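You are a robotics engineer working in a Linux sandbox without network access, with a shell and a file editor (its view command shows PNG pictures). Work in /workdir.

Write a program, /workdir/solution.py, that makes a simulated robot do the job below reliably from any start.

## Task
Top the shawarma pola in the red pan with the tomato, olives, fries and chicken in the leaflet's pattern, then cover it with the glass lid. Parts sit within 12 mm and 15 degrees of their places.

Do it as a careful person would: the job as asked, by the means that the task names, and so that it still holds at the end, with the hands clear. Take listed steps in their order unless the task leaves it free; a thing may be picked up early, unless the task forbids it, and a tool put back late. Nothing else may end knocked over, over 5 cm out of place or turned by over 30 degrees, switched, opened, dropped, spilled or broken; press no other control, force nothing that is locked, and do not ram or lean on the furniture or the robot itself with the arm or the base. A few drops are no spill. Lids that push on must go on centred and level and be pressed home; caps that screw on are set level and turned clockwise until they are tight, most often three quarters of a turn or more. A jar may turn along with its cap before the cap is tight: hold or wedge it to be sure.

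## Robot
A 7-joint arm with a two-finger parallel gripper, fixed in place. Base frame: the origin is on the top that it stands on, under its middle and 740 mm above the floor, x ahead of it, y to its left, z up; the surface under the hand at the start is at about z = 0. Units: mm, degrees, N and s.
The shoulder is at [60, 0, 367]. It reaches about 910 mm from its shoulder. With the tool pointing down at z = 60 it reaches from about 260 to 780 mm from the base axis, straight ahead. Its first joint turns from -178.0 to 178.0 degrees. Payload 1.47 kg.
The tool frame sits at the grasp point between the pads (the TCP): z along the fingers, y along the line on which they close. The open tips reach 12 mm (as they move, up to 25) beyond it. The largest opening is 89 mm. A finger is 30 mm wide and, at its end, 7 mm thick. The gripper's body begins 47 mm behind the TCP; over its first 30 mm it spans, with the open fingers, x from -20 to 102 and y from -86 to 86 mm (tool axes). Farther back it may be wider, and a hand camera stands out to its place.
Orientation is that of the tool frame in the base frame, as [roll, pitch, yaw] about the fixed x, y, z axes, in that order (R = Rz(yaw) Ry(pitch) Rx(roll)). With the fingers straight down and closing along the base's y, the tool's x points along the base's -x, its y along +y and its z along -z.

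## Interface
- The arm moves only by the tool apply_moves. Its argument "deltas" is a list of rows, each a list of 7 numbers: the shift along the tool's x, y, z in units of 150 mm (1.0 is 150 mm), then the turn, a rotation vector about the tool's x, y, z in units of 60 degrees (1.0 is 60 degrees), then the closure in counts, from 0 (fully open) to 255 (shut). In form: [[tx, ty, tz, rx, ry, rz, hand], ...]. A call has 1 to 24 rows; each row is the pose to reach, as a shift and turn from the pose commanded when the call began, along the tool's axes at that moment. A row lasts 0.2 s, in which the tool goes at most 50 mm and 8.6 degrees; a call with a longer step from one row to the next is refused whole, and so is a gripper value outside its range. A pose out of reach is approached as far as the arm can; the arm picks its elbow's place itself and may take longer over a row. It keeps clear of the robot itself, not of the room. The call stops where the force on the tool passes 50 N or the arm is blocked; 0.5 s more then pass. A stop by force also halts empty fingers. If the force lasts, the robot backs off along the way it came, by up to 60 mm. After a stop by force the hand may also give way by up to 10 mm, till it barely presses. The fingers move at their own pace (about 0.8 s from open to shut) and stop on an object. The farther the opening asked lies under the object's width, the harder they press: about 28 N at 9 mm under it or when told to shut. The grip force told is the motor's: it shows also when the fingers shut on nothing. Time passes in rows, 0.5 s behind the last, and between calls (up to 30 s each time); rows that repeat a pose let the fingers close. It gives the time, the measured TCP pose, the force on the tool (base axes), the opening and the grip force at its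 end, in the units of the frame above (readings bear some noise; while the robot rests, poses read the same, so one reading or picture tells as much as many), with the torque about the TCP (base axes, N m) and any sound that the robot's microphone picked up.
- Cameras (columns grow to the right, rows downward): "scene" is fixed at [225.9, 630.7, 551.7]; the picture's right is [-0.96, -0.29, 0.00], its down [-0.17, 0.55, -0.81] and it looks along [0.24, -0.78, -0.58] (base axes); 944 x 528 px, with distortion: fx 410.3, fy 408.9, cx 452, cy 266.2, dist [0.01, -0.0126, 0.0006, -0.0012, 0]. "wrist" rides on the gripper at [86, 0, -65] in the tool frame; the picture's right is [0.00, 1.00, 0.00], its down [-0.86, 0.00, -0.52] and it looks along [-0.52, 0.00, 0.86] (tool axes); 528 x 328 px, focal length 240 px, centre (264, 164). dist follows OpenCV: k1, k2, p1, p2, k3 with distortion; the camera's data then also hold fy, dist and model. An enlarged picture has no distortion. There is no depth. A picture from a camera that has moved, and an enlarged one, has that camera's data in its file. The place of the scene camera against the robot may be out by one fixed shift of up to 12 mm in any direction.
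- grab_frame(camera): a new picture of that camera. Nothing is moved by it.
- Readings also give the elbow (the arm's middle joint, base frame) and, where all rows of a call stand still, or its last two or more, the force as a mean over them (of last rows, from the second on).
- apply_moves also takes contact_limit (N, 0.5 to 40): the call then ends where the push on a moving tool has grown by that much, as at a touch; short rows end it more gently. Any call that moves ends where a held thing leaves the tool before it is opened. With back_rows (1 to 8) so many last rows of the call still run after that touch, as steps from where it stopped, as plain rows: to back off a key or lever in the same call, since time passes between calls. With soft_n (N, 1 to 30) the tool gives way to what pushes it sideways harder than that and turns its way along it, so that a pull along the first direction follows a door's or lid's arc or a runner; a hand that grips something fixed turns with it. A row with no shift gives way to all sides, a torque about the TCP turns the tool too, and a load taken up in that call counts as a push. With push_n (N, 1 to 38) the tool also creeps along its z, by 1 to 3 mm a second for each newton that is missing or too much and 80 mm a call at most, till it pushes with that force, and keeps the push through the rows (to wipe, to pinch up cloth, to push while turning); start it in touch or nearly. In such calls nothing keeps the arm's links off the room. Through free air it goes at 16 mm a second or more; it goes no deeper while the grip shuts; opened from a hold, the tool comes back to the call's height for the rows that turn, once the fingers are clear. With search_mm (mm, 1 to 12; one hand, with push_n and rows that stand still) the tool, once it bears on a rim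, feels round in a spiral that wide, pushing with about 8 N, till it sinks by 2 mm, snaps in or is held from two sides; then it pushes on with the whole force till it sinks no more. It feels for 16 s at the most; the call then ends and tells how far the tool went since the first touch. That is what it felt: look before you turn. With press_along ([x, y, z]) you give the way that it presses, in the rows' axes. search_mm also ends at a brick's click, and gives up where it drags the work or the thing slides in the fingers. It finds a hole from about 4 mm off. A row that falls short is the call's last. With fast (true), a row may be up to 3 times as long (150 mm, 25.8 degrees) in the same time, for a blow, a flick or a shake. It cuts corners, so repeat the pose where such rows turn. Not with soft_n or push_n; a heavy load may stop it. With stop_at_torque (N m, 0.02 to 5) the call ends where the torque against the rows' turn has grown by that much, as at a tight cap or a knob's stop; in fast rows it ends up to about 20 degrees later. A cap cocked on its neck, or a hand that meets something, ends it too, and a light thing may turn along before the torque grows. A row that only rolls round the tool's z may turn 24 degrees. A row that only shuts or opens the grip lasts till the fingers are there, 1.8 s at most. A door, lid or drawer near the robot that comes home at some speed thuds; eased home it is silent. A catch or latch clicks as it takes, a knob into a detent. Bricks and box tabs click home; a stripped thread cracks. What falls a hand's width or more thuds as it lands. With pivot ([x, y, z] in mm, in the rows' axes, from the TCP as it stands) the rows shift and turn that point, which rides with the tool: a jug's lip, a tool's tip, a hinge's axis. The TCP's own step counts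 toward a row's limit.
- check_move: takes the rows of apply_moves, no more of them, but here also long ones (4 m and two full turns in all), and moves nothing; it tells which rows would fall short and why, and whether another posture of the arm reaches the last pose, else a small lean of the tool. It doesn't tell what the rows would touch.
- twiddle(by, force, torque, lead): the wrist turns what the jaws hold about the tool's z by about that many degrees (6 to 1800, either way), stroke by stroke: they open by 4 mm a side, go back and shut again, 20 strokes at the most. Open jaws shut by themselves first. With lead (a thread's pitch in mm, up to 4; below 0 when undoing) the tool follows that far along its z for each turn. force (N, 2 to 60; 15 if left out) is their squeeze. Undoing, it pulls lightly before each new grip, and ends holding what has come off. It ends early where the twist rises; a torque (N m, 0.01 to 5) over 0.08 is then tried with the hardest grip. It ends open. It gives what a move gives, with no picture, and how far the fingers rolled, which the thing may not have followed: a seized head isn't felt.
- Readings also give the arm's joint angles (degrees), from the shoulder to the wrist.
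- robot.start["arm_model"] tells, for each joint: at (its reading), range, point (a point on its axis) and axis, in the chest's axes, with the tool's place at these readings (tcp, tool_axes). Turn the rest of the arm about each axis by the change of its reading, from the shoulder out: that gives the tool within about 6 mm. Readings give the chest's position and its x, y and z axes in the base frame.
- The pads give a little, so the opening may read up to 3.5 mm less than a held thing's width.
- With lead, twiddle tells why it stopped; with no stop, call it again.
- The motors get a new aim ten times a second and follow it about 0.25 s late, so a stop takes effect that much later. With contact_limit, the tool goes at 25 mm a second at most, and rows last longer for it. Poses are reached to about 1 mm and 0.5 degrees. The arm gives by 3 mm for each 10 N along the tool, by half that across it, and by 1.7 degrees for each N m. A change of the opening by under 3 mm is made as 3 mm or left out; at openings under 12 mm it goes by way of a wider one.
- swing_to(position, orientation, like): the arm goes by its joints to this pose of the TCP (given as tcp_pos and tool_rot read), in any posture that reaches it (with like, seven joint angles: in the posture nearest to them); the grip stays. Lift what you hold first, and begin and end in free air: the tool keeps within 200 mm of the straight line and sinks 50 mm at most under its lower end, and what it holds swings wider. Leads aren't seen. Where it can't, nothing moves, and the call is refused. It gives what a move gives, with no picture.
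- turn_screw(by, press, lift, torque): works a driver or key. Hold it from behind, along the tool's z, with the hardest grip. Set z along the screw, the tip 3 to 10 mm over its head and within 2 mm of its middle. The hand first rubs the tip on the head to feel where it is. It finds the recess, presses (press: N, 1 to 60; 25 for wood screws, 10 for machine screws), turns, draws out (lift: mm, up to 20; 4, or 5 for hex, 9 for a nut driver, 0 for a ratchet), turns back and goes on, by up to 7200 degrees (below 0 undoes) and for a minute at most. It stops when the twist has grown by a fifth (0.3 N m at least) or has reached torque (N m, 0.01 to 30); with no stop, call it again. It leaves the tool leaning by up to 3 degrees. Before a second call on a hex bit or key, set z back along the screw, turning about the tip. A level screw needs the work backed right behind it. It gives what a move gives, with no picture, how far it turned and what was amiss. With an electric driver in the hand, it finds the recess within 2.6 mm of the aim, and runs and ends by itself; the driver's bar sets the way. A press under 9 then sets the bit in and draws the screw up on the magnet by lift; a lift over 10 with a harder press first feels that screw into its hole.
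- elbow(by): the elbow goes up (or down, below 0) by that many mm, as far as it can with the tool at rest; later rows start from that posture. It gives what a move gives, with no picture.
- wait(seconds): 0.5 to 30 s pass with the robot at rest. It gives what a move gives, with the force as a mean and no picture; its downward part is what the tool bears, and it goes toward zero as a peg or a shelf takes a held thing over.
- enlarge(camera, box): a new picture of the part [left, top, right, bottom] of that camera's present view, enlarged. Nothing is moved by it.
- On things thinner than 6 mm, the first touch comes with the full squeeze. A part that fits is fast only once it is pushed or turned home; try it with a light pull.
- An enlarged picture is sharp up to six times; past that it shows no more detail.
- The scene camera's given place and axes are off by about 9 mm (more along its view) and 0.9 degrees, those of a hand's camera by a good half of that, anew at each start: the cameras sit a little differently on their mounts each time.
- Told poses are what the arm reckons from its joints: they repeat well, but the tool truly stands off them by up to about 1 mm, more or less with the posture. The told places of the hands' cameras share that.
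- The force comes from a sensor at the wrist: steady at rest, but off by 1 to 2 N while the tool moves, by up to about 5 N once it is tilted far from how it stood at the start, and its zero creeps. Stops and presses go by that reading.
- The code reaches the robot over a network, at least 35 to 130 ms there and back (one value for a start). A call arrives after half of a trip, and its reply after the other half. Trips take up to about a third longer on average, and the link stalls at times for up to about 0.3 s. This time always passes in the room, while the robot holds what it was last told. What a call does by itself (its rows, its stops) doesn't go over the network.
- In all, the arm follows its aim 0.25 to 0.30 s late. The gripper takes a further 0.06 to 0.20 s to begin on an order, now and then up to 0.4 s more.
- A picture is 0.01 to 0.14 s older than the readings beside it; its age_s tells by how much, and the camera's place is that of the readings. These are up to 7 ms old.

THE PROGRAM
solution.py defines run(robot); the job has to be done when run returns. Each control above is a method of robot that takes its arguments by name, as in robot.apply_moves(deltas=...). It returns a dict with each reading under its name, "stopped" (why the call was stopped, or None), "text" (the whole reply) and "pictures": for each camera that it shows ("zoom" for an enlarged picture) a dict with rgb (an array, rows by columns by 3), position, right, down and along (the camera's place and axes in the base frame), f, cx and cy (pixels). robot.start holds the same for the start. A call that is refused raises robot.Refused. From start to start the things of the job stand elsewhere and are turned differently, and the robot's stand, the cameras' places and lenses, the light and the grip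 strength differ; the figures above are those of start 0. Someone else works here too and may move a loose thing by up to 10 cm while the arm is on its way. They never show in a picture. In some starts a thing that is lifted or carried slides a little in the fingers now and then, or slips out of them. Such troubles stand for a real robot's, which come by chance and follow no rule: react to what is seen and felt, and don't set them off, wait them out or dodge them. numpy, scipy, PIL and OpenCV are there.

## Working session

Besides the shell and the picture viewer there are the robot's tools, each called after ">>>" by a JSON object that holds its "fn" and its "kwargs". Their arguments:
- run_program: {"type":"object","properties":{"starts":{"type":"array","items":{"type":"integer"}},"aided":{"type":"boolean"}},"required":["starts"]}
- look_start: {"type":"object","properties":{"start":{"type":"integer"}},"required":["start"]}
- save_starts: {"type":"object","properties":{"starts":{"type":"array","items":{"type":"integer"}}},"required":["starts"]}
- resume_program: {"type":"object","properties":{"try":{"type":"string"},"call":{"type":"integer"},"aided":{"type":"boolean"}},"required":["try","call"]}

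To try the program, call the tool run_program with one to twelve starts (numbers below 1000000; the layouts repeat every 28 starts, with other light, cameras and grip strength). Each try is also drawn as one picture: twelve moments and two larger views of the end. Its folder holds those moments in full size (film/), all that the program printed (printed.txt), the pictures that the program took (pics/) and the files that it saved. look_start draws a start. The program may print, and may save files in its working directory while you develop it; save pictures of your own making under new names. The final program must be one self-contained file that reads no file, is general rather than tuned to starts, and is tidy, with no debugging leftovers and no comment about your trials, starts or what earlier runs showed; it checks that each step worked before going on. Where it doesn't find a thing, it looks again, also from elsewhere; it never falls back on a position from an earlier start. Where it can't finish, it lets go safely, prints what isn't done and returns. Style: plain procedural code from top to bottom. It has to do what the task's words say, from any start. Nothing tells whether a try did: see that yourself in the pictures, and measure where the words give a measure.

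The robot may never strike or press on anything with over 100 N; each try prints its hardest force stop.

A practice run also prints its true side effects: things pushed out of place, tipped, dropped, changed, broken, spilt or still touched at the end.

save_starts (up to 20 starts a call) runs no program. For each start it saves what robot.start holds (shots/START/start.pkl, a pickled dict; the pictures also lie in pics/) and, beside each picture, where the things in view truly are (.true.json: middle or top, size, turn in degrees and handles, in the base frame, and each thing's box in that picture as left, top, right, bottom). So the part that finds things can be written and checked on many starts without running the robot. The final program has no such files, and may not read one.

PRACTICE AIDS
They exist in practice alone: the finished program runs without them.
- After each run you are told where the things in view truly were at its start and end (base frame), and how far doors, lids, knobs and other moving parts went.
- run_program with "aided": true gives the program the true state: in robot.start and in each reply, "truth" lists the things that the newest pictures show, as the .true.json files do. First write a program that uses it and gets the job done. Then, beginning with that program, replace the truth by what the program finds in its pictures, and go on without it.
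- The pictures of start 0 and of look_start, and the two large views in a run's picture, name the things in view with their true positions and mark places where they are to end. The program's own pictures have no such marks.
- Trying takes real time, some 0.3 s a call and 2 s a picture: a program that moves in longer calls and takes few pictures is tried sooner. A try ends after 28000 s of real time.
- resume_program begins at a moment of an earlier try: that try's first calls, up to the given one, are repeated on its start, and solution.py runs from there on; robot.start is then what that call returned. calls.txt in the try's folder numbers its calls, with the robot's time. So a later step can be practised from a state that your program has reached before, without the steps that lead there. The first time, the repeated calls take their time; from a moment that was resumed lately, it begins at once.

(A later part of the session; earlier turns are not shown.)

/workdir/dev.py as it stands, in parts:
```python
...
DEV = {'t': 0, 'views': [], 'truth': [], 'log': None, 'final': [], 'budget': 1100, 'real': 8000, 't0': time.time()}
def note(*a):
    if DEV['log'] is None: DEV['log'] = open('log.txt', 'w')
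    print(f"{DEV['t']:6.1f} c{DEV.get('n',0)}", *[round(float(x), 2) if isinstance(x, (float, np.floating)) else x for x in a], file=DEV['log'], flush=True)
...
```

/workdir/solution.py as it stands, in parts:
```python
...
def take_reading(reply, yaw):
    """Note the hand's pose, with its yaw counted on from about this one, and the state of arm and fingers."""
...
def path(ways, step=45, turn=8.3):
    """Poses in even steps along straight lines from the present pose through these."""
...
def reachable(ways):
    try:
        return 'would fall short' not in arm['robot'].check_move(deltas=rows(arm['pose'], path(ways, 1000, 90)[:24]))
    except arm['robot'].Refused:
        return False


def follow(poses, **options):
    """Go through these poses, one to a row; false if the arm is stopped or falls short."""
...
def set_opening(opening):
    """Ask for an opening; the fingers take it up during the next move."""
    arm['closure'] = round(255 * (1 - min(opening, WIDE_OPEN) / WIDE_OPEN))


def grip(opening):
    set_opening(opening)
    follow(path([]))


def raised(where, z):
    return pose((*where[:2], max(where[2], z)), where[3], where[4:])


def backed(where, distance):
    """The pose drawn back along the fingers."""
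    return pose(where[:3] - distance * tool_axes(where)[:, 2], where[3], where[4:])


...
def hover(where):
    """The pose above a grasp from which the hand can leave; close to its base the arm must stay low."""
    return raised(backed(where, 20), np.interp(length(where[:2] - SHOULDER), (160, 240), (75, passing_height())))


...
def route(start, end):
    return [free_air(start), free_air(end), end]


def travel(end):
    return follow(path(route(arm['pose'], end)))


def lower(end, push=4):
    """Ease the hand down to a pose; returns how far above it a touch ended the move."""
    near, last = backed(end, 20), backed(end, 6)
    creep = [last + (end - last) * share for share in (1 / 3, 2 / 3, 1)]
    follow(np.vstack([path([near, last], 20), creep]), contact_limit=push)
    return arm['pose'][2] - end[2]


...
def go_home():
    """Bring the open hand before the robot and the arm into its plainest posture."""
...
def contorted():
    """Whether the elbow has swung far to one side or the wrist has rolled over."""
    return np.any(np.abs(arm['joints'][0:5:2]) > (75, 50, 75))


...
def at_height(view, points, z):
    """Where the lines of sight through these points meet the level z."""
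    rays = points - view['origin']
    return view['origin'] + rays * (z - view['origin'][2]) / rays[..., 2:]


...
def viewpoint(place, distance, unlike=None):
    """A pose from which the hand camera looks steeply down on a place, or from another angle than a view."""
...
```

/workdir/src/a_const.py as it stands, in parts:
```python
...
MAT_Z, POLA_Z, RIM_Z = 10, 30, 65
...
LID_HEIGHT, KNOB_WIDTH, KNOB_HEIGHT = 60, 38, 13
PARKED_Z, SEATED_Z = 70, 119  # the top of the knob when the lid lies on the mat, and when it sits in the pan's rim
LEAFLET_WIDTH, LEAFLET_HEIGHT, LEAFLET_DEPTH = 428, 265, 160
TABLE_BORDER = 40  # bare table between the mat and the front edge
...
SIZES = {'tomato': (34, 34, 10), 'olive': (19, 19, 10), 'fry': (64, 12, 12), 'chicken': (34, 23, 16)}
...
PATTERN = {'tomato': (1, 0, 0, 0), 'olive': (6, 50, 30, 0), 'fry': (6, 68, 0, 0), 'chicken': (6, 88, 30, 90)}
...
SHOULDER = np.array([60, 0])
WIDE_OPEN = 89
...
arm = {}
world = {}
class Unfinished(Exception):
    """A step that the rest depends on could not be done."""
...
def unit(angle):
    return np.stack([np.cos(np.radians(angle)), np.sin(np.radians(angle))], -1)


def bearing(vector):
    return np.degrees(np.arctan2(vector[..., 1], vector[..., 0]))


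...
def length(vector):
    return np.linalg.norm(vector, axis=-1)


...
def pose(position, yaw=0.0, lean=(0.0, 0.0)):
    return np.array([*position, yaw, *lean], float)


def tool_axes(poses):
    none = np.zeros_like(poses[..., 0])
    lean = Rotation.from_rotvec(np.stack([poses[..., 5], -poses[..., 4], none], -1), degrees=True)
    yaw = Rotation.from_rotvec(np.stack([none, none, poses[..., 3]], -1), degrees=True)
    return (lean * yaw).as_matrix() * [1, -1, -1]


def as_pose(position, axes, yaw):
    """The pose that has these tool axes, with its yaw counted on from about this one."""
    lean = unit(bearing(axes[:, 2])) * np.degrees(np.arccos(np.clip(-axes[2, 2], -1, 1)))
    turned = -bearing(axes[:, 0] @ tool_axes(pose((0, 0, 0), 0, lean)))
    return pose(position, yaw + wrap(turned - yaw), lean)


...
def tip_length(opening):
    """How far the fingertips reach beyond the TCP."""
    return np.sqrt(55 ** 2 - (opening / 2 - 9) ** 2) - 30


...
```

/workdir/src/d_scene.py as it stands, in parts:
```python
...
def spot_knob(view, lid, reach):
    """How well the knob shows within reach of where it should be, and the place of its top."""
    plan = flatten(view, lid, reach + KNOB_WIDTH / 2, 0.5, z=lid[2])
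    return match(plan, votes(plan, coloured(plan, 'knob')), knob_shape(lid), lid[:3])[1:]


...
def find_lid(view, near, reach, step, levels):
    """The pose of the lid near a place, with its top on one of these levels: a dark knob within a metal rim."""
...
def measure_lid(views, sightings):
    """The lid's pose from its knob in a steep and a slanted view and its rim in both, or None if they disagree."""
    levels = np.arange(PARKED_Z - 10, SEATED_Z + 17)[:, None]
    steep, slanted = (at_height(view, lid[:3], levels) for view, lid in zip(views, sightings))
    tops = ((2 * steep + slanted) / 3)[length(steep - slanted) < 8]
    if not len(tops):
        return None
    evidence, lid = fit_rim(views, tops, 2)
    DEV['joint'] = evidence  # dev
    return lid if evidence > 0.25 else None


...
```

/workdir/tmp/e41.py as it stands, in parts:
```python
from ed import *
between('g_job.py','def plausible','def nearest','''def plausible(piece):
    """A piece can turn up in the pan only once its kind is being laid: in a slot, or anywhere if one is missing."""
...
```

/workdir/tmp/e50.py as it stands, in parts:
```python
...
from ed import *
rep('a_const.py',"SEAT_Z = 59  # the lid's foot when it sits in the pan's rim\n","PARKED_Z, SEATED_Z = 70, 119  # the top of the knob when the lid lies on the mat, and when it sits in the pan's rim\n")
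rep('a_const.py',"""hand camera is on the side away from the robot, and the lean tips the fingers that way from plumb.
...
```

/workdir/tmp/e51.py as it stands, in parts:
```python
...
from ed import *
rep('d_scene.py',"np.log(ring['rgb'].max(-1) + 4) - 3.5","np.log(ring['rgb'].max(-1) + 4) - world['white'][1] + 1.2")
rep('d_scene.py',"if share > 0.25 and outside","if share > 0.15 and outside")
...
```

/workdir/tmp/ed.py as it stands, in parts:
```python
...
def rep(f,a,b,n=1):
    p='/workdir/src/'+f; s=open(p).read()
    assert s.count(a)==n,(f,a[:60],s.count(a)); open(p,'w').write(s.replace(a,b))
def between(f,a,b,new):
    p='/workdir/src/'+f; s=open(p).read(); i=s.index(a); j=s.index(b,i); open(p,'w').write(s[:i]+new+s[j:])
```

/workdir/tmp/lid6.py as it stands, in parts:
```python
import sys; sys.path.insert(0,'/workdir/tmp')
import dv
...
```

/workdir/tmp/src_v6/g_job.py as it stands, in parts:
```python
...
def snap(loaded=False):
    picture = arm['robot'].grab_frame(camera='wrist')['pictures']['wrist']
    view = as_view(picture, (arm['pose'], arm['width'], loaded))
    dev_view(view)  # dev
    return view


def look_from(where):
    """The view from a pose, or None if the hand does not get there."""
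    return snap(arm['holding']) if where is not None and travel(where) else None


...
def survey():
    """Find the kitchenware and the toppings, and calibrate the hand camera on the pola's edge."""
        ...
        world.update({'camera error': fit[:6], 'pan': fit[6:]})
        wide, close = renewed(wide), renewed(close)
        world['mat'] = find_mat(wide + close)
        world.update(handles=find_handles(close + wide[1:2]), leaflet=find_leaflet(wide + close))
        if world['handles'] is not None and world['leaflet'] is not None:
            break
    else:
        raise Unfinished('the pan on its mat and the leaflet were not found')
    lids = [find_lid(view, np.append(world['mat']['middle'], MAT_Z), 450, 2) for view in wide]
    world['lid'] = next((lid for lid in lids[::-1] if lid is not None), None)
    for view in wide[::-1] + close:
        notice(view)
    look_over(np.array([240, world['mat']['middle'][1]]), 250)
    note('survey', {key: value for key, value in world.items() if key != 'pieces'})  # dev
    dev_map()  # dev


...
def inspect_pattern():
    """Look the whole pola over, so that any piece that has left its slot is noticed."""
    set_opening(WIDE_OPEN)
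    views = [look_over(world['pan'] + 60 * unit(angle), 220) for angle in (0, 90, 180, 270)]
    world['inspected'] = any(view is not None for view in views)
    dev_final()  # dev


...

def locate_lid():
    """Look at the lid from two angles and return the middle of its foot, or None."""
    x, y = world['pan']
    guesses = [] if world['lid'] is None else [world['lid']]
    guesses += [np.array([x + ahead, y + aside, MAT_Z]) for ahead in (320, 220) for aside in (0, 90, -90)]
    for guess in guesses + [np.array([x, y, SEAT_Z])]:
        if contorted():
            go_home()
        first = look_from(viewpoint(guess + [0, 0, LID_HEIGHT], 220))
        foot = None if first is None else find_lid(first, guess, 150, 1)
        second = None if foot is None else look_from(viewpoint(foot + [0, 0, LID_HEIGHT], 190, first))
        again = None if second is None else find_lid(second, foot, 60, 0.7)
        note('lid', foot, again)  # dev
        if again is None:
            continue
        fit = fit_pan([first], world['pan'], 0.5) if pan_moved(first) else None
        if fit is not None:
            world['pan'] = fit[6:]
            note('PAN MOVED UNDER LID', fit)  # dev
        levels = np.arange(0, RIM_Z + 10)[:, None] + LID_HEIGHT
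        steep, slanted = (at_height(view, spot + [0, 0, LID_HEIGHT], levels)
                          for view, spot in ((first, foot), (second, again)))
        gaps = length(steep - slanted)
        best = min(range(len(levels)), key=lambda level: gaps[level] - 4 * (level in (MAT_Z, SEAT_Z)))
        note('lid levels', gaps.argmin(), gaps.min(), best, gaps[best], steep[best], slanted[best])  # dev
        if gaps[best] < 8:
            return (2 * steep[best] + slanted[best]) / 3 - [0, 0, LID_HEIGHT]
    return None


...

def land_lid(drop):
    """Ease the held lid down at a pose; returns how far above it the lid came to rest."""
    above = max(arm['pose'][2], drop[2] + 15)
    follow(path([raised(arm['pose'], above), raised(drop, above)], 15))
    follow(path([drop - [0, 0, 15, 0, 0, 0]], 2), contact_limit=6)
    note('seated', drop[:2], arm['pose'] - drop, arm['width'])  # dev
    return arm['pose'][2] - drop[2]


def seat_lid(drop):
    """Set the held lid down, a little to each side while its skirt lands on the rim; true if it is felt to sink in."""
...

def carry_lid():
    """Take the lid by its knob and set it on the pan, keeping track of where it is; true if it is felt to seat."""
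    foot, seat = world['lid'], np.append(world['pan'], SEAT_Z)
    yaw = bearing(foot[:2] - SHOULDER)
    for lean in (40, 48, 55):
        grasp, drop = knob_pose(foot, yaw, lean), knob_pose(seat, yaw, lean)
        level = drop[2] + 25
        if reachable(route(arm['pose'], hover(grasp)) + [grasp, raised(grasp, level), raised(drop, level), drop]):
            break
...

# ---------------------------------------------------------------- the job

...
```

```bash
cd /workdir; cat > tmp/e52.py <<'E'
import sys; sys.path.insert(0,'/workdir/tmp')
from ed import *
rep('a_const.py',"PARKED_Z, SEATED_Z = 70, 119  # the top of the knob when the lid lies on the mat, and when it sits in the pan's rim\n",
"""PARKED_Z, SEATED_Z, CARRIED_Z = 70, 119, 144  # the top of the knob, with the lid on the mat, on the pan and over it
KNOB_LEVELS = np.arange(63, 134)  # where that top can be while the lid rests on anything
""")
rep('d_scene.py',"""    levels = np.arange(PARKED_Z - 10, SEATED_Z + 17)[:, None]
    steep, slanted = (at_height(view, lid[:3], levels) for""","""    steep, slanted = (at_height(view, lid[:3], KNOB_LEVELS[:, None]) for""")
rep('g_job.py',"find_lid(view, np.append(world['mat']['middle'], MAT_Z), 450, 2) for","find_lid(view, pose((*world['mat']['middle'], PARKED_Z)), 450, 2, [PARKED_Z]) for")
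between('g_job.py','def locate_lid','def land_lid','''def locate_lid():
    """Look at the lid from two angles, starting where it was last, and return its pose, or None."""
    x, y = world['pan']
    guesses = [pose((x + ahead, y + aside, level)) for aside in (0, 90, -90)
               for ahead, level in ((320, PARKED_Z), (220, 95), (120, 105), (0, SEATED_Z))]
    if world['lid'] is not None:
        guesses = [world['lid']] + sorted(guesses, key=lambda guess: length(guess[:2] - world['lid'][:2]))
    set_opening(WIDE_OPEN)
    for guess in guesses:
        if contorted():
            go_home()
        steep = look_from(viewpoint(guess[:3], 220))
        first = None if steep is None else find_lid(steep, guess, 150, 1, KNOB_LEVELS[::7])
        slanted = None if first is None else look_from(viewpoint(first[:3], 190, steep))
        second = None if slanted is None else find_lid(slanted, first, 60, 0.7, KNOB_LEVELS[::7])
        lid = None if second is None else measure_lid([steep, slanted], [first, second])
        note('lid', first, second, lid, DEV.get('joint'), [(t['centre'], t['tilt']) for t in DEV['truth'] if 'lid' in t['name']])  # dev
        if lid is not None:
            return lid
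    return None


def knob_pose(lid, yaw, lean):
    """The pose that holds the knob of a lid, with this yaw and lean of the hand against the lid's axis."""
    axes = (tool_axes(lid) * [1, -1, -1]) @ tool_axes(pose((0, 0, 0), yaw, unit(yaw) * lean))
    return backed(as_pose(backed(lid, -KNOB_HEIGHT / 2)[:3], axes, yaw), tip_length(KNOB_WIDTH) - 9)


''')
between('g_job.py','def carry_lid','# ---------------------------------------------------------------- the job','''def carry_lid(goal):
    """Take the lid by its knob and bring it, level, over a goal; returns the pose in which to set it down, or None."""
    lid = world['lid']
    stages, yaw = [lid, pose((*lid[:2], CARRIED_Z)), raised(goal, CARRIED_Z), goal], bearing(lid[:2] - SHOULDER)
    for lean in (40, 48, 55):
        grasp, lifted, above, drop = (knob_pose(stage, yaw, lean) for stage in stages)
        if reachable(route(arm['pose'], hover(grasp)) + [grasp, lifted, above, drop]):
            break
    else:
        raise Unfinished('the lid is out of reach')
    set_opening(KNOB_WIDTH + 24)
    if not travel(hover(grasp)) or lower(grasp) > 4:
        note('LID BLOCKED')  # dev
        return None
    grip(KNOB_WIDTH - 12)
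    note('lid gripped', grasp, arm['width'], DEV['grip'])  # dev
    if not arm['holding']:
        return None
    dev_slip(lifted, above)  # dev
    arrived = follow(path([lifted, above], 15, 3))
    world['lid'] = pose((*(lid[:2] + arm['pose'][:2] - lifted[:2]), goal[2] if arrived else SEATED_Z))
    if not (arrived and arm['holding']):
        note('LID LOST')  # dev
        return grasp if arm['holding'] else None
    share, knob = spot_knob(snap(), raised(world['lid'], CARRIED_Z), 15)
    note('held knob', share, knob, world['lid'], 'hand', arm['pose'], 'drop', drop, [(t['centre'], t['tilt']) for t in DEV['truth'] if 'lid' in t['name']])  # dev
    # The fingers centre the knob between them, so it can only have slid along them.
    slid = (knob[:2] - world['lid'][:2]) @ unit(yaw)
    if share > 0.3 and abs(slid) > 3:
        drop[:2] -= slid * unit(yaw)
    return drop


def cover():
    """Put the lid on the pan. If it comes to lie askew there, take it off and inspect the pan before the next try."""
    parking, felt = None, False
    for tries in range(9):
        lid = locate_lid()
        if lid is None:
            raise Unfinished('the lid was not found')
        askew = max(abs(lid[2] - SEATED_Z), length(lid[4:]))
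        note('lid at', lid, lid[:2] - world['pan'], 'askew', askew, 'felt', felt)  # dev
        if length(lid[:2] - world['pan']) < 6 and askew < (4 if felt else 1):
            return
        world['lid'], on_mat, felt = lid, lid[2] < PARKED_Z + 8, False
        if on_mat:
            parking = lid
            top_pola()
        if on_mat or parking is None or tries > 4:
            drop = carry_lid(pose((*world['pan'], SEATED_Z)))
            felt = drop is not None and seat_lid(drop)
        else:
            drop = carry_lid(parking)
            if drop is not None:
                land_lid(drop)
        grip(KNOB_WIDTH + 24)
        follow(path([backed(arm['pose'], 50)], 20))
        world['inspected'] = False
    raise Unfinished('the lid may not sit squarely on the pan')


''')
E
python3 tmp/e52.py
cat >> dev.py <<'E'
def dev_slip(lifted, above): pass
E
cat > tmp/droptest2.py <<'E'


def top_pola():
    if not world['inspected']:
        inspect_pattern()
        note('INSPECTED pan', world['pan'])
def dev_slip(lifted, above):
    """first carry only: let the lid go on the way, or believe the pan elsewhere"""
    if DEV.get('slip') is None: return
    d = DEV.pop('slip'); way = (lifted - above)[:2] / length((lifted - above)[:2])
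    there = above + np.r_[d * way + DEV['side'] * way[::-1] * [1, -1], 0, 0, 0, 0]
    follow(path([lifted, there], 15))
    grip(KNOB_WIDTH + 24)
    above[:] = lifted[:] = arm['pose']; note('DROPPED', d)
    raise Slip()
class Slip(Exception): pass
real_carry = carry_lid
def carry_lid(goal):
    try: return real_carry(goal)
    except Slip:
        world['lid'] = pose((*(arm['pose'][:2] + [10 - 40, 0]), SEATED_Z)); return None
def job(robot):
    joints = robot.start['joint angles']
    arm.update(robot=robot, closure=0, overhang=0)
    take_reading(robot.start, joints[0] + joints[2] - joints[6] - joints[4] * np.cos(np.radians(joints[5])))
    world.update({'camera error': np.zeros(6), 'white': np.zeros(3, np.float32), 'leaflet': None, 'lid': None,
                  'pieces': [], 'missed': [], 'tries': {kind: np.zeros(PATTERN[kind][0]) for kind in SIZES},
                  'turns': 0, 'inspected': True})
    rng = np.random.default_rng(int(abs(sum(robot.start['tcp_pos'])) * 10) + SALT)
    d = float(rng.choice([-1, -1, -1, 10, 22, 35, 55, 80, 120, 170, 220, 245]))
    survey()
    if d < 0:
        shift = rng.uniform(15, 90) * unit(rng.uniform(60, 300)); world['pan'] = world['pan'] + shift; print('pan believed off by', shift)
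    else:
        DEV.update(slip=d, side=float(rng.uniform(-15, 15))); print('dropped at', d)
    DEV['budget'] = 330
    try: cover(); print('covered at', DEV['t'])
    except Unfinished as e: print('NOT DONE', e)
    go_home()
SALT = 1
E
python3 build.py dev tmp/droptest2.py; python3 - <<E
s=open('/workdir/solution.py').read(); ns={}; exec(s,ns)
import numpy as np
np.set_printoptions(precision=2,suppress=True)
print(ns['knob_pose'](ns['pose']((850,-40,70)),-3,40), ns['knob_pose'](ns['pose']((700,-40,105),0,(-18,5)),-3,40))
old={}; exec(open('/workdir/final_v2.py').read(),old); print(old['knob_pose'](np.array([850,-40,10.]),-3,40))
E
python3 -m pyflakes solution.py 2>/dev/null | head
```

```text
1622 lines
[840.32 -39.49  75.05  -3.    39.95  -2.09] [692.36 -40.06 112.82  -4.41  21.95   2.4 ]
[840.32 -39.49  75.05  -3.    39.95  -2.09]
```

>>> {"fn": "run_program", "kwargs": {"starts": [0,2,3,6,9,12,14,17,19,21,23,25], "aided": true}}

```text
start 0: the program ran to its end; ended at 130 s after 103 calls; force stops 0; side effects: top lid on the floor; picture: runs/036_start0/film.png
truly, at the start (base frame, mm): red nonstick pan middle [553.0, -45.0, 38.0], turned -180.0 degrees; glass lid middle [843.0, -108.0, 40.0], turned 91.0 degrees; french fry middle [290.0, -327.0, 6.0], turned 123.0 degrees; chicken piece middle [383.0, 1.0, 18.0], turned -154.0 degrees; olive ring middle [413.0, 70.0, 15.0], turned 0.0 degrees; french fry middle [223.0, -180.0, 16.0], turned -175.0 degrees; chicken piece middle [273.0, -43.0, 18.0], turned 165.0 degrees; olive ring middle [362.0, -50.0, 15.0], turned -62.0 degrees; french fry middle [328.0, -138.0, 16.0], turned -179.0 degrees; chicken piece middle [198.0, -43.0, 18.0], turned 176.0 degrees; olive ring middle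 [313.0, 70.0, 15.0], turned 0.0 degrees; french fry middle [237.0, -144.0, 16.0], turned 177.0 degrees; chicken piece middle [271.0, 157.0, 8.0], turned -152.0 degrees; olive ring middle [250.0, 71.0, 15.0], turned 160.0 degrees; french fry middle [328.0, -96.0, 16.0], turned -176.0 degrees; chicken piece middle [273.0, 11.0, 18.0], turned -178.0 degrees
truly, at the end (base frame, mm): red nonstick pan middle [553.0, -45.0, 38.0], turned -180.0 degrees; glass lid middle [601.0, 612.0, -710.0], turned 85.0 degrees; french fry middle [290.0, -327.0, 6.0], turned 123.0 degrees; chicken piece middle [383.0, 1.0, 18.0], turned -154.0 degrees; olive ring middle [413.0, 70.0, 15.0], turned 0.0 degrees; french fry middle [223.0, -180.0, 16.0], turned -175.0 degrees; chicken piece middle [273.0, -43.0, 18.0], turned 165.0 degrees; olive ring middle [362.0, -50.0, 15.0], turned -63.0 degrees; french fry middle [328.0, -138.0, 16.0], turned -179.0 degrees; chicken piece middle [198.0, -43.0, 18.0], turned 176.0 degrees; olive ring middle [313.0, 70.0, 15.0], turned 0.0 degrees; french fry middle [237.0, -144.0, 16.0], turned 177.0 degrees; chicken piece middle [271.0, 157.0, 8.0], turned -152.0 degrees; olive ring middle [250.0, 71.0, 15.0], turned 160.0 degrees; french fry middle [328.0, -96.0, 16.0], turned -176.0 degrees; chicken piece middle [273.0, 11.0, 18.0], turned -178.0 degrees
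pan believed off by [-11.   62.4]
NOT DONE the lid was not found

start 2: the program ran to its end; ended at 147 s after 94 calls; force stops 0; side effects: none; picture: runs/036_start2/film.png
truly, at the start (base frame, mm): red nonstick pan middle [553.0, -95.0, 38.0], turned -180.0 degrees; glass lid middle [872.0, -45.0, 40.0], turned 90.0 degrees; french fry middle [221.0, -334.0, 6.0], turned -121.0 degrees; chicken piece middle [348.0, -93.0, 18.0], turned -180.0 degrees; olive ring middle [281.0, 83.0, 10.0], turned -166.0 degrees; french fry middle [223.0, -230.0, 16.0], turned -175.0 degrees; chicken piece middle [273.0, -93.0, 18.0], turned 165.0 degrees; olive ring middle [401.0, 84.0, 10.0], turned -51.0 degrees; french fry middle [328.0, -188.0, 16.0], turned -179.0 degrees; chicken piece middle [198.0, -93.0, 18.0], turned 176.0 degrees; olive ring middle [323.0, 30.0, 15.0], turned -48.0 degrees; french fry middle [223.0, -188.0, 16.0], turned -177.0 degrees; chicken piece middle [382.0, -36.0, 18.0], turned -30.0 degrees; olive ring middle [263.0, 32.0, 15.0], turned 0.0 degrees; french fry middle [328.0, -146.0, 16.0], turned -176.0 degrees; chicken piece middle [296.0, -31.0, 18.0], turned -126.0 degrees
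truly, at the end (base frame, mm): red nonstick pan middle [553.0, -95.0, 38.0], turned 180.0 degrees; glass lid middle [551.0, -95.0, 89.0], turned 91.0 degrees; french fry middle [221.0, -334.0, 6.0], turned -121.0 degrees; chicken piece middle [348.0, -93.0, 18.0], turned -180.0 degrees; olive ring middle [281.0, 83.0, 10.0], turned -167.0 degrees; french fry middle [223.0, -230.0, 16.0], turned -175.0 degrees; chicken piece middle [273.0, -93.0, 18.0], turned 165.0 degrees; olive ring middle [401.0, 84.0, 10.0], turned -51.0 degrees; french fry middle [328.0, -188.0, 16.0], turned -179.0 degrees; chicken piece middle [198.0, -93.0, 18.0], turned 176.0 degrees; olive ring middle [323.0, 30.0, 15.0], turned -48.0 degrees; french fry middle [223.0, -188.0, 16.0], turned -177.0 degrees; chicken piece middle [382.0, -36.0, 18.0], turned -30.0 degrees; olive ring middle [263.0, 32.0, 15.0], turned 0.0 degrees; french fry middle [328.0, -146.0, 16.0], turned -176.0 degrees; chicken piece middle [296.0, -31.0, 18.0], turned -126.0 degrees
dropped at 55.0
laid {'tomato': 0, 'olive': 0, 'fry': 0, 'chicken': 0} t 110.2
covered at 139.9

start 3: the program ran to its end; ended at 282 s after 186 calls; force stops 0; side effects: none; picture: runs/036_start3/film.png
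truly, at the start (base frame, mm): red nonstick pan middle [553.0, -45.0, 38.0], turned -180.0 degrees; glass lid middle [891.0, -67.0, 40.0], turned 175.0 degrees; french fry middle [244.0, -281.0, 6.0], turned -89.0 degrees; chicken piece middle [290.0, 120.0, 18.0], turned 169.0 degrees; olive ring middle [219.0, 133.0, 10.0], turned 176.0 degrees; french fry middle [223.0, -180.0, 16.0], turned -175.0 degrees; chicken piece middle [273.0, -43.0, 18.0], turned 165.0 degrees; olive ring middle [394.0, -45.0, 15.0], turned -149.0 degrees; french fry middle [306.0, -150.0, 16.0], turned 138.0 degrees; chicken piece middle [198.0, -43.0, 18.0], turned 176.0 degrees; olive ring middle [313.0, 70.0, 15.0], turned 0.0 degrees; french fry middle [223.0, -138.0, 16.0], turned -177.0 degrees; chicken piece middle [382.0, 33.0, 18.0], turned 11.0 degrees; olive ring middle [263.0, 82.0, 15.0], turned 0.0 degrees; french fry middle [328.0, -96.0, 16.0], turned -176.0 degrees; chicken piece middle [286.0, 25.0, 18.0], turned 96.0 degrees
truly, at the end (base frame, mm): red nonstick pan middle [553.0, -45.0, 38.0], turned 180.0 degrees; glass lid middle [552.0, -45.0, 89.0], turned 175.0 degrees; french fry middle [244.0, -281.0, 6.0], turned -89.0 degrees; chicken piece middle [290.0, 120.0, 18.0], turned 169.0 degrees; olive ring middle [220.0, 133.0, 10.0], turned 173.0 degrees; french fry middle [223.0, -180.0, 16.0], turned -175.0 degrees; chicken piece middle [273.0, -43.0, 18.0], turned 165.0 degrees; olive ring middle [394.0, -45.0, 15.0], turned -149.0 degrees; french fry middle [306.0, -150.0, 16.0], turned 138.0 degrees; chicken piece middle [198.0, -43.0, 18.0], turned 176.0 degrees; olive ring middle [313.0, 70.0, 15.0], turned 0.0 degrees; french fry middle [223.0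, -138.0, 16.0], turned -177.0 degrees; chicken piece middle [382.0, 33.0, 18.0], turned 11.0 degrees; olive ring middle [263.0, 82.0, 15.0], turned 0.0 degrees; french fry middle [328.0, -96.0, 16.0], turned -176.0 degrees; chicken piece middle [286.0, 25.0, 18.0], turned 96.0 degrees
dropped at 220.0
laid {'tomato': 0, 'olive': 0, 'fry': 0, 'chicken': 0} t 62.2
laid {'tomato': 0, 'olive': 0, 'fry': 0, 'chicken': 0} t 122.9
laid {'tomato': 0, 'olive': 0, 'fry': 0, 'chicken': 0} t 240.1
covered at 275.3

start 6: the program ran to its end; ended at 219 s after 136 calls; force stops 0; side effects: none; picture: runs/036_start6/film.png
truly, at the start (base frame, mm): red nonstick pan middle [553.0, -45.0, 38.0], turned -180.0 degrees; glass lid middle [886.0, -42.0, 40.0], turned 180.0 degrees; french fry middle [243.0, -270.0, 6.0], turned -1.0 degrees; chicken piece middle [385.0, 7.0, 18.0], turned 176.0 degrees; olive ring middle [413.0, 70.0, 15.0], turned 0.0 degrees; french fry middle [223.0, -180.0, 16.0], turned -175.0 degrees; chicken piece middle [273.0, -43.0, 18.0], turned 165.0 degrees; olive ring middle [377.0, 65.0, 15.0], turned 137.0 degrees; french fry middle [328.0, -138.0, 16.0], turned -179.0 degrees; chicken piece middle [211.0, -31.0, 18.0], turned -20.0 degrees; olive ring middle [300.0, 96.0, 15.0], turned -30.0 degrees; french fry middle [223.0, -138.0, 16.0], turned -177.0 degrees; chicken piece middle [400.0, 160.0, 8.0], turned -7.0 degrees; olive ring middle [245.0, 12.0, 15.0], turned -1.0 degrees; french fry middle [328.0, -96.0, 16.0], turned -176.0 degrees; chicken piece middle [290.0, 22.0, 18.0], turned 26.0 degrees
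truly, at the end (base frame, mm): red nonstick pan middle [553.0, -45.0, 38.0], turned 180.0 degrees; glass lid middle [553.0, -45.0, 89.0], turned 178.0 degrees; french fry middle [243.0, -270.0, 6.0], turned -1.0 degrees; chicken piece middle [385.0, 7.0, 18.0], turned 176.0 degrees; olive ring middle [413.0, 70.0, 15.0], turned 0.0 degrees; french fry middle [223.0, -180.0, 16.0], turned -175.0 degrees; chicken piece middle [273.0, -43.0, 18.0], turned 165.0 degrees; olive ring middle [377.0, 65.0, 15.0], turned 137.0 degrees; french fry middle [328.0, -138.0, 16.0], turned -179.0 degrees; chicken piece middle [211.0, -31.0, 18.0], turned -19.0 degrees; olive ring middle [300.0, 96.0, 15.0], turned -30.0 degrees; french fry middle [223.0, -138.0, 16.0], turned -177.0 degrees; chicken piece middle [400.0, 160.0, 8.0], turned -7.0 degrees; olive ring middle [245.0, 12.0, 15.0], turned -1.0 degrees; french fry middle [328.0, -96.0, 16.0], turned -176.0 degrees; chicken piece middle [290.0, 22.0, 18.0], turned 26.0 degrees
pan believed off by [-46.  -62.5]
laid {'tomato': 0, 'olive': 0, 'fry': 0, 'chicken': 0} t 186.2
covered at 213.7

start 9: the program ran to its end; ended at 129 s after 88 calls; force stops 0; side effects: none; picture: runs/036_start9/film.png
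truly, at the start (base frame, mm): red nonstick pan middle [553.0, -45.0, 38.0], turned -180.0 degrees; glass lid middle [904.0, -77.0, 40.0], turned -94.0 degrees; french fry middle [192.0, -294.0, 6.0], turned -27.0 degrees; chicken piece middle [344.0, -61.0, 18.0], turned 175.0 degrees; olive ring middle [395.0, 34.0, 15.0], turned 68.0 degrees; french fry middle [223.0, -180.0, 16.0], turned -175.0 degrees; chicken piece middle [273.0, -43.0, 18.0], turned 165.0 degrees; olive ring middle [281.0, 139.0, 9.0], turned 177.0 degrees; french fry middle [337.0, -145.0, 16.0], turned 166.0 degrees; chicken piece middle [198.0, -43.0, 18.0], turned 176.0 degrees; olive ring middle [336.0, -13.0, 15.0], turned 177.0 degrees; french fry middle [223.0, -138.0, 16.0], turned -177.0 degrees; chicken piece middle [391.0, 138.0, 12.0], turned -174.0 degrees; olive ring middle [250.0, 50.0, 15.0], turned -112.0 degrees; french fry middle [328.0, -96.0, 16.0], turned -176.0 degrees; chicken piece middle [292.0, 5.0, 18.0], turned 99.0 degrees
truly, at the end (base frame, mm): red nonstick pan middle [553.0, -45.0, 38.0], turned 180.0 degrees; glass lid middle [552.0, -45.0, 89.0], turned -94.0 degrees; french fry middle [192.0, -294.0, 6.0], turned -27.0 degrees; chicken piece middle [344.0, -61.0, 18.0], turned 175.0 degrees; olive ring middle [395.0, 34.0, 15.0], turned 68.0 degrees; french fry middle [223.0, -180.0, 16.0], turned -175.0 degrees; chicken piece middle [273.0, -43.0, 18.0], turned 165.0 degrees; olive ring middle [281.0, 139.0, 9.0], turned 177.0 degrees; french fry middle [337.0, -145.0, 16.0], turned 166.0 degrees; chicken piece middle [198.0, -43.0, 18.0], turned 176.0 degrees; olive ring middle [336.0, -13.0, 15.0], turned 177.0 degrees; french fry middle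 [223.0, -138.0, 16.0], turned -177.0 degrees; chicken piece middle [391.0, 138.0, 12.0], turned -174.0 degrees; olive ring middle [250.0, 50.0, 15.0], turned -112.0 degrees; french fry middle [328.0, -96.0, 16.0], turned -176.0 degrees; chicken piece middle [292.0, 5.0, 18.0], turned 99.0 degrees
dropped at 220.0
laid {'tomato': 0, 'olive': 0, 'fry': 0, 'chicken': 0} t 97.5
covered at 124.5

start 12: the program ran to its end; ended at 137 s after 95 calls; force stops 0; side effects: none; picture: runs/036_start12/film.png
truly, at the start (base frame, mm): red nonstick pan middle [553.0, -45.0, 38.0], turned -180.0 degrees; glass lid middle [907.0, -60.0, 40.0], turned 30.0 degrees; french fry middle [391.0, -117.0, 16.0], turned 111.0 degrees; chicken piece middle [348.0, -43.0, 18.0], turned -180.0 degrees; olive ring middle [402.0, 102.0, 15.0], turned -13.0 degrees; french fry middle [223.0, -180.0, 16.0], turned -175.0 degrees; chicken piece middle [273.0, -43.0, 18.0], turned 165.0 degrees; olive ring middle [392.0, -44.0, 15.0], turned -118.0 degrees; french fry middle [328.0, -138.0, 16.0], turned -179.0 degrees; chicken piece middle [198.0, -43.0, 18.0], turned 176.0 degrees; olive ring middle [301.0, 84.0, 15.0], turned 82.0 degrees; french fry middle [223.0, -138.0, 16.0], turned -177.0 degrees; chicken piece middle [338.0, 39.0, 18.0], turned -105.0 degrees; olive ring middle [250.0, 66.0, 15.0], turned -18.0 degrees; french fry middle [328.0, -96.0, 16.0], turned -176.0 degrees; chicken piece middle [273.0, 11.0, 18.0], turned -178.0 degrees
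truly, at the end (base frame, mm): red nonstick pan middle [553.0, -45.0, 38.0], turned -180.0 degrees; glass lid middle [552.0, -45.0, 89.0], turned 30.0 degrees; french fry middle [391.0, -117.0, 16.0], turned 111.0 degrees; chicken piece middle [348.0, -43.0, 18.0], turned -180.0 degrees; olive ring middle [402.0, 102.0, 15.0], turned -13.0 degrees; french fry middle [223.0, -180.0, 16.0], turned -175.0 degrees; chicken piece middle [273.0, -43.0, 18.0], turned 165.0 degrees; olive ring middle [392.0, -44.0, 15.0], turned -118.0 degrees; french fry middle [328.0, -138.0, 16.0], turned -179.0 degrees; chicken piece middle [198.0, -43.0, 18.0], turned 176.0 degrees; olive ring middle [301.0, 84.0, 15.0], turned 81.0 degrees; french fry middle [223.0, -138.0, 16.0], turned -177.0 degrees; chicken piece middle [338.0, 39.0, 18.0], turned -105.0 degrees; olive ring middle [250.0, 66.0, 15.0], turned -18.0 degrees; french fry middle [328.0, -96.0, 16.0], turned -176.0 degrees; chicken piece middle [273.0, 11.0, 18.0], turned -178.0 degrees
dropped at 10.0
laid {'tomato': 0, 'olive': 0, 'fry': 0, 'chicken': 0} t 107.9
covered at 132.8

start 14: the program ran to its end; ended at 150 s after 101 calls; force stops 0; side effects: none; picture: runs/036_start14/film.png
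truly, at the start (base frame, mm): red nonstick pan middle [553.0, -45.0, 38.0], turned -180.0 degrees; glass lid middle [895.0, 18.0, 40.0], turned 148.0 degrees; french fry middle [288.0, -367.0, 6.0], turned 42.0 degrees; chicken piece middle [365.0, -46.0, 18.0], turned 178.0 degrees; olive ring middle [395.0, 18.0, 15.0], turned 100.0 degrees; french fry middle [223.0, -180.0, 16.0], turned -175.0 degrees; chicken piece middle [273.0, -43.0, 18.0], turned 165.0 degrees; olive ring middle [379.0, 70.0, 15.0], turned -44.0 degrees; french fry middle [309.0, -156.0, 16.0], turned 53.0 degrees; chicken piece middle [198.0, -43.0, 18.0], turned 176.0 degrees; olive ring middle [313.0, 70.0, 15.0], turned 0.0 degrees; french fry middle [223.0, -138.0, 16.0], turned -177.0 degrees; chicken piece middle [348.0, 11.0, 18.0], turned 168.0 degrees; olive ring middle [265.0, 107.0, 15.0], turned -36.0 degrees; french fry middle [328.0, -96.0, 16.0], turned -176.0 degrees; chicken piece middle [273.0, 11.0, 18.0], turned -178.0 degrees
truly, at the end (base frame, mm): red nonstick pan middle [553.0, -45.0, 38.0], turned -180.0 degrees; glass lid middle [553.0, -45.0, 89.0], turned 150.0 degrees; french fry middle [288.0, -367.0, 6.0], turned 42.0 degrees; chicken piece middle [365.0, -46.0, 18.0], turned 179.0 degrees; olive ring middle [395.0, 18.0, 15.0], turned 100.0 degrees; french fry middle [223.0, -180.0, 16.0], turned -175.0 degrees; chicken piece middle [273.0, -43.0, 18.0], turned 165.0 degrees; olive ring middle [379.0, 70.0, 15.0], turned -44.0 degrees; french fry middle [309.0, -156.0, 16.0], turned 53.0 degrees; chicken piece middle [198.0, -43.0, 18.0], turned 176.0 degrees; olive ring middle [313.0, 70.0, 15.0], turned 0.0 degrees; french fry middle [223.0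, -138.0, 16.0], turned -177.0 degrees; chicken piece middle [348.0, 11.0, 18.0], turned 168.0 degrees; olive ring middle [265.0, 107.0, 15.0], turned -36.0 degrees; french fry middle [328.0, -96.0, 16.0], turned -176.0 degrees; chicken piece middle [273.0, 11.0, 18.0], turned -178.0 degrees
dropped at 10.0
laid {'tomato': 0, 'olive': 0, 'fry': 0, 'chicken': 0} t 117.6
covered at 144.4

start 17: the program ran to its end; ended at 115 s after 77 calls; force stops 0; side effects: none; picture: runs/036_start17/film.png
truly, at the start (base frame, mm): red nonstick pan middle [560.0, -31.0, 38.0], turned -180.0 degrees; glass lid middle [905.0, 26.0, 40.0], turned 22.0 degrees; french fry middle [329.0, -186.0, 16.0], turned -71.0 degrees; chicken piece middle [403.0, -43.0, 18.0], turned -152.0 degrees; olive ring middle [320.0, 133.0, 15.0], turned 180.0 degrees; french fry middle [231.0, -167.0, 16.0], turned -175.0 degrees; chicken piece middle [280.0, -30.0, 18.0], turned 165.0 degrees; olive ring middle [409.0, 83.0, 15.0], turned -6.0 degrees; french fry middle [336.0, -124.0, 16.0], turned -179.0 degrees; chicken piece middle [205.0, -30.0, 18.0], turned 176.0 degrees; olive ring middle [294.0, 61.0, 15.0], turned 172.0 degrees; french fry middle [231.0, -125.0, 16.0], turned -177.0 degrees; chicken piece middle [355.0, 25.0, 18.0], turned 168.0 degrees; olive ring middle [270.0, 95.0, 15.0], turned 0.0 degrees; french fry middle [336.0, -82.0, 16.0], turned -176.0 degrees; chicken piece middle [280.0, 24.0, 18.0], turned -178.0 degrees
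truly, at the end (base frame, mm): red nonstick pan middle [561.0, -31.0, 38.0], turned -180.0 degrees; glass lid middle [454.0, -14.0, 80.0], turned 24.0 degrees; french fry middle [329.0, -186.0, 16.0], turned -71.0 degrees; chicken piece middle [403.0, -43.0, 18.0], turned -152.0 degrees; olive ring middle [320.0, 133.0, 15.0], turned 180.0 degrees; french fry middle [231.0, -167.0, 16.0], turned -175.0 degrees; chicken piece middle [280.0, -30.0, 18.0], turned 165.0 degrees; olive ring middle [409.0, 83.0, 15.0], turned -6.0 degrees; french fry middle [336.0, -124.0, 16.0], turned -179.0 degrees; chicken piece middle [205.0, -30.0, 18.0], turned 176.0 degrees; olive ring middle [294.0, 61.0, 15.0], turned 172.0 degrees; french fry middle [231.0, -125.0, 16.0], turned -177.0 degrees; chicken piece middle [337.0, 29.0, 18.0], turned 161.0 degrees; olive ring middle [270.0, 95.0, 15.0], turned 0.0 degrees; french fry middle [336.0, -82.0, 16.0], turned -176.0 degrees; chicken piece middle [280.0, 24.0, 18.0], turned -178.0 degrees
pan believed off by [-76.9  18.1]
NOT DONE the lid is out of reach

start 19: the program ran to its end; ended at 181 s after 121 calls; force stops 0; side effects: none; picture: runs/036_start19/film.png
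truly, at the start (base frame, mm): red nonstick pan middle [553.0, -45.0, 38.0], turned -180.0 degrees; glass lid middle [897.0, -28.0, 40.0], turned 164.0 degrees; french fry middle [314.0, -377.0, 6.0], turned -72.0 degrees; chicken piece middle [320.0, 136.0, 14.0], turned -98.0 degrees; olive ring middle [402.0, 95.0, 15.0], turned 25.0 degrees; french fry middle [223.0, -180.0, 16.0], turned -175.0 degrees; chicken piece middle [273.0, -43.0, 18.0], turned 165.0 degrees; olive ring middle [389.0, 135.0, 9.0], turned 69.0 degrees; french fry middle [328.0, -138.0, 16.0], turned -179.0 degrees; chicken piece middle [228.0, -46.0, 18.0], turned 82.0 degrees; olive ring middle [333.0, 70.0, 15.0], turned 121.0 degrees; french fry middle [223.0, -138.0, 16.0], turned -177.0 degrees; chicken piece middle [377.0, 16.0, 18.0], turned -115.0 degrees; olive ring middle [244.0, 18.0, 15.0], turned -179.0 degrees; french fry middle [328.0, -96.0, 16.0], turned -176.0 degrees; chicken piece middle [293.0, 3.0, 18.0], turned 23.0 degrees
truly, at the end (base frame, mm): red nonstick pan middle [553.0, -45.0, 38.0], turned -180.0 degrees; glass lid middle [552.0, -45.0, 89.0], turned 165.0 degrees; french fry middle [314.0, -377.0, 6.0], turned -72.0 degrees; chicken piece middle [320.0, 137.0, 14.0], turned -98.0 degrees; olive ring middle [402.0, 95.0, 15.0], turned 25.0 degrees; french fry middle [223.0, -180.0, 16.0], turned -175.0 degrees; chicken piece middle [273.0, -43.0, 18.0], turned 165.0 degrees; olive ring middle [389.0, 135.0, 9.0], turned 69.0 degrees; french fry middle [328.0, -138.0, 16.0], turned -179.0 degrees; chicken piece middle [228.0, -46.0, 18.0], turned 82.0 degrees; olive ring middle [333.0, 70.0, 15.0], turned 121.0 degrees; french fry middle [223.0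, -138.0, 16.0], turned -177.0 degrees; chicken piece middle [377.0, 16.0, 18.0], turned -115.0 degrees; olive ring middle [244.0, 18.0, 15.0], turned -179.0 degrees; french fry middle [328.0, -96.0, 16.0], turned -176.0 degrees; chicken piece middle [293.0, 3.0, 18.0], turned 23.0 degrees
pan believed off by [-27.7  -9.9]
laid {'tomato': 0, 'olive': 0, 'fry': 0, 'chicken': 0} t 148.4
covered at 175.0

start 21: the program ran to its end; ended at 212 s after 127 calls; force stops 0; side effects: none; picture: runs/036_start21/film.png
truly, at the start (base frame, mm): red nonstick pan middle [555.0, -54.0, 38.0], turned 179.0 degrees; glass lid middle [909.0, -17.0, 40.0], turned 85.0 degrees; french fry middle [293.0, -235.0, 13.0], turned 80.0 degrees; chicken piece middle [390.0, 3.0, 18.0], turned 126.0 degrees; olive ring middle [347.0, 13.0, 15.0], turned 174.0 degrees; french fry middle [222.0, -182.0, 16.0], turned -176.0 degrees; chicken piece middle [337.0, -51.0, 18.0], turned -88.0 degrees; olive ring middle [410.0, 47.0, 15.0], turned -1.0 degrees; french fry middle [328.0, -142.0, 16.0], turned 180.0 degrees; chicken piece middle [200.0, -44.0, 18.0], turned 174.0 degrees; olive ring middle [317.0, 86.0, 15.0], turned 41.0 degrees; french fry middle [223.0, -140.0, 16.0], turned -178.0 degrees; chicken piece middle [370.0, 128.0, 15.0], turned 127.0 degrees; olive ring middle [247.0, 113.0, 15.0], turned -49.0 degrees; french fry middle [329.0, -100.0, 16.0], turned -177.0 degrees; chicken piece middle [276.0, 8.0, 18.0], turned -180.0 degrees
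truly, at the end (base frame, mm): red nonstick pan middle [555.0, -54.0, 38.0], turned 179.0 degrees; glass lid middle [556.0, -54.0, 89.0], turned 85.0 degrees; french fry middle [293.0, -235.0, 13.0], turned 80.0 degrees; chicken piece middle [390.0, 3.0, 18.0], turned 126.0 degrees; olive ring middle [347.0, 13.0, 15.0], turned 174.0 degrees; french fry middle [222.0, -182.0, 16.0], turned -176.0 degrees; chicken piece middle [337.0, -51.0, 18.0], turned -88.0 degrees; olive ring middle [410.0, 47.0, 15.0], turned -1.0 degrees; french fry middle [294.0, -154.0, 16.0], turned 161.0 degrees; chicken piece middle [200.0, -44.0, 18.0], turned 174.0 degrees; olive ring middle [317.0, 86.0, 15.0], turned 41.0 degrees; french fry middle [223.0, -140.0, 16.0], turned -178.0 degrees; chicken piece middle [370.0, 128.0, 14.0], turned 127.0 degrees; olive ring middle [247.0, 113.0, 15.0], turned -49.0 degrees; french fry middle [317.0, -96.0, 16.0], turned 178.0 degrees; chicken piece middle [276.0, 8.0, 18.0], turned -180.0 degrees
pan believed off by [-50.8 -56.4]
laid {'tomato': 0, 'olive': 0, 'fry': 0, 'chicken': 0} t 175.1
covered at 205.0

start 23: the program ran to its end; ended at 131 s after 87 calls; force stops 0; side effects: none; picture: runs/036_start23/film.png
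truly, at the start (base frame, mm): red nonstick pan middle [553.0, -45.0, 38.0], turned -180.0 degrees; glass lid middle [843.0, -65.0, 40.0], turned 180.0 degrees; french fry middle [295.0, -290.0, 6.0], turned -87.0 degrees; chicken piece middle [396.0, 21.0, 18.0], turned 67.0 degrees; olive ring middle [376.0, 79.0, 15.0], turned -138.0 degrees; french fry middle [229.0, -194.0, 16.0], turned 58.0 degrees; chicken piece middle [273.0, -43.0, 18.0], turned 165.0 degrees; olive ring middle [396.0, -69.0, 15.0], turned 145.0 degrees; french fry middle [328.0, -138.0, 16.0], turned -179.0 degrees; chicken piece middle [201.0, -57.0, 18.0], turned 82.0 degrees; olive ring middle [301.0, 74.0, 15.0], turned 134.0 degrees; french fry middle [223.0, -138.0, 16.0], turned -177.0 degrees; chicken piece middle [345.0, -35.0, 18.0], turned -38.0 degrees; olive ring middle [217.0, 101.0, 15.0], turned -111.0 degrees; french fry middle [328.0, -96.0, 16.0], turned -176.0 degrees; chicken piece middle [273.0, 11.0, 18.0], turned -178.0 degrees
truly, at the end (base frame, mm): red nonstick pan middle [553.0, -45.0, 38.0], turned -180.0 degrees; glass lid middle [552.0, -44.0, 89.0], turned -179.0 degrees; french fry middle [295.0, -290.0, 6.0], turned -87.0 degrees; chicken piece middle [396.0, 21.0, 18.0], turned 67.0 degrees; olive ring middle [376.0, 79.0, 15.0], turned -138.0 degrees; french fry middle [229.0, -194.0, 16.0], turned 58.0 degrees; chicken piece middle [273.0, -43.0, 18.0], turned 165.0 degrees; olive ring middle [396.0, -69.0, 15.0], turned 145.0 degrees; french fry middle [328.0, -138.0, 16.0], turned -179.0 degrees; chicken piece middle [201.0, -57.0, 18.0], turned 82.0 degrees; olive ring middle [301.0, 74.0, 15.0], turned 134.0 degrees; french fry middle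 [223.0, -138.0, 16.0], turned -177.0 degrees; chicken piece middle [345.0, -35.0, 18.0], turned -38.0 degrees; olive ring middle [217.0, 101.0, 15.0], turned -111.0 degrees; french fry middle [328.0, -96.0, 16.0], turned -176.0 degrees; chicken piece middle [273.0, 11.0, 18.0], turned -178.0 degrees
dropped at 10.0
laid {'tomato': 0, 'olive': 0, 'fry': 0, 'chicken': 0} t 101.8
covered at 127.5

start 25: the program ran to its end; ended at 179 s after 122 calls; force stops 0; side effects: none; picture: runs/036_start25/film.png
truly, at the start (base frame, mm): red nonstick pan middle [553.0, -45.0, 38.0], turned -180.0 degrees; glass lid middle [874.0, 6.0, 40.0], turned 177.0 degrees; french fry middle [301.0, -211.0, 16.0], turned -24.0 degrees; chicken piece middle [366.0, 75.0, 18.0], turned -69.0 degrees; olive ring middle [266.0, 134.0, 9.0], turned -71.0 degrees; french fry middle [223.0, -180.0, 16.0], turned -175.0 degrees; chicken piece middle [273.0, -43.0, 18.0], turned 165.0 degrees; olive ring middle [402.0, -39.0, 15.0], turned -155.0 degrees; french fry middle [328.0, -138.0, 16.0], turned -179.0 degrees; chicken piece middle [198.0, -43.0, 18.0], turned 176.0 degrees; olive ring middle [313.0, 70.0, 15.0], turned 0.0 degrees; french fry middle [223.0, -138.0, 16.0], turned -177.0 degrees; chicken piece middle [394.0, 12.0, 18.0], turned -106.0 degrees; olive ring middle [250.0, 20.0, 15.0], turned -42.0 degrees; french fry middle [328.0, -96.0, 16.0], turned -176.0 degrees; chicken piece middle [295.0, 23.0, 18.0], turned 120.0 degrees
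truly, at the end (base frame, mm): red nonstick pan middle [553.0, -45.0, 38.0], turned 180.0 degrees; glass lid middle [554.0, -44.0, 89.0], turned 174.0 degrees; french fry middle [301.0, -211.0, 16.0], turned -24.0 degrees; chicken piece middle [366.0, 75.0, 18.0], turned -69.0 degrees; olive ring middle [266.0, 134.0, 9.0], turned -71.0 degrees; french fry middle [223.0, -180.0, 16.0], turned -175.0 degrees; chicken piece middle [273.0, -43.0, 18.0], turned 165.0 degrees; olive ring middle [402.0, -39.0, 15.0], turned -155.0 degrees; french fry middle [328.0, -138.0, 16.0], turned -179.0 degrees; chicken piece middle [198.0, -43.0, 18.0], turned 176.0 degrees; olive ring middle [313.0, 70.0, 15.0], turned 0.0 degrees; french fry middle [223.0, -138.0, 16.0], turned -177.0 degrees; chicken piece middle [394.0, 12.0, 18.0], turned -106.0 degrees; olive ring middle [250.0, 20.0, 15.0], turned -42.0 degrees; french fry middle [328.0, -96.0, 16.0], turned -176.0 degrees; chicken piece middle [295.0, 23.0, 18.0], turned 120.0 degrees
dropped at 80.0
laid {'tomato': 0, 'olive': 0, 'fry': 0, 'chicken': 0} t 105.7
covered at 173.5
```

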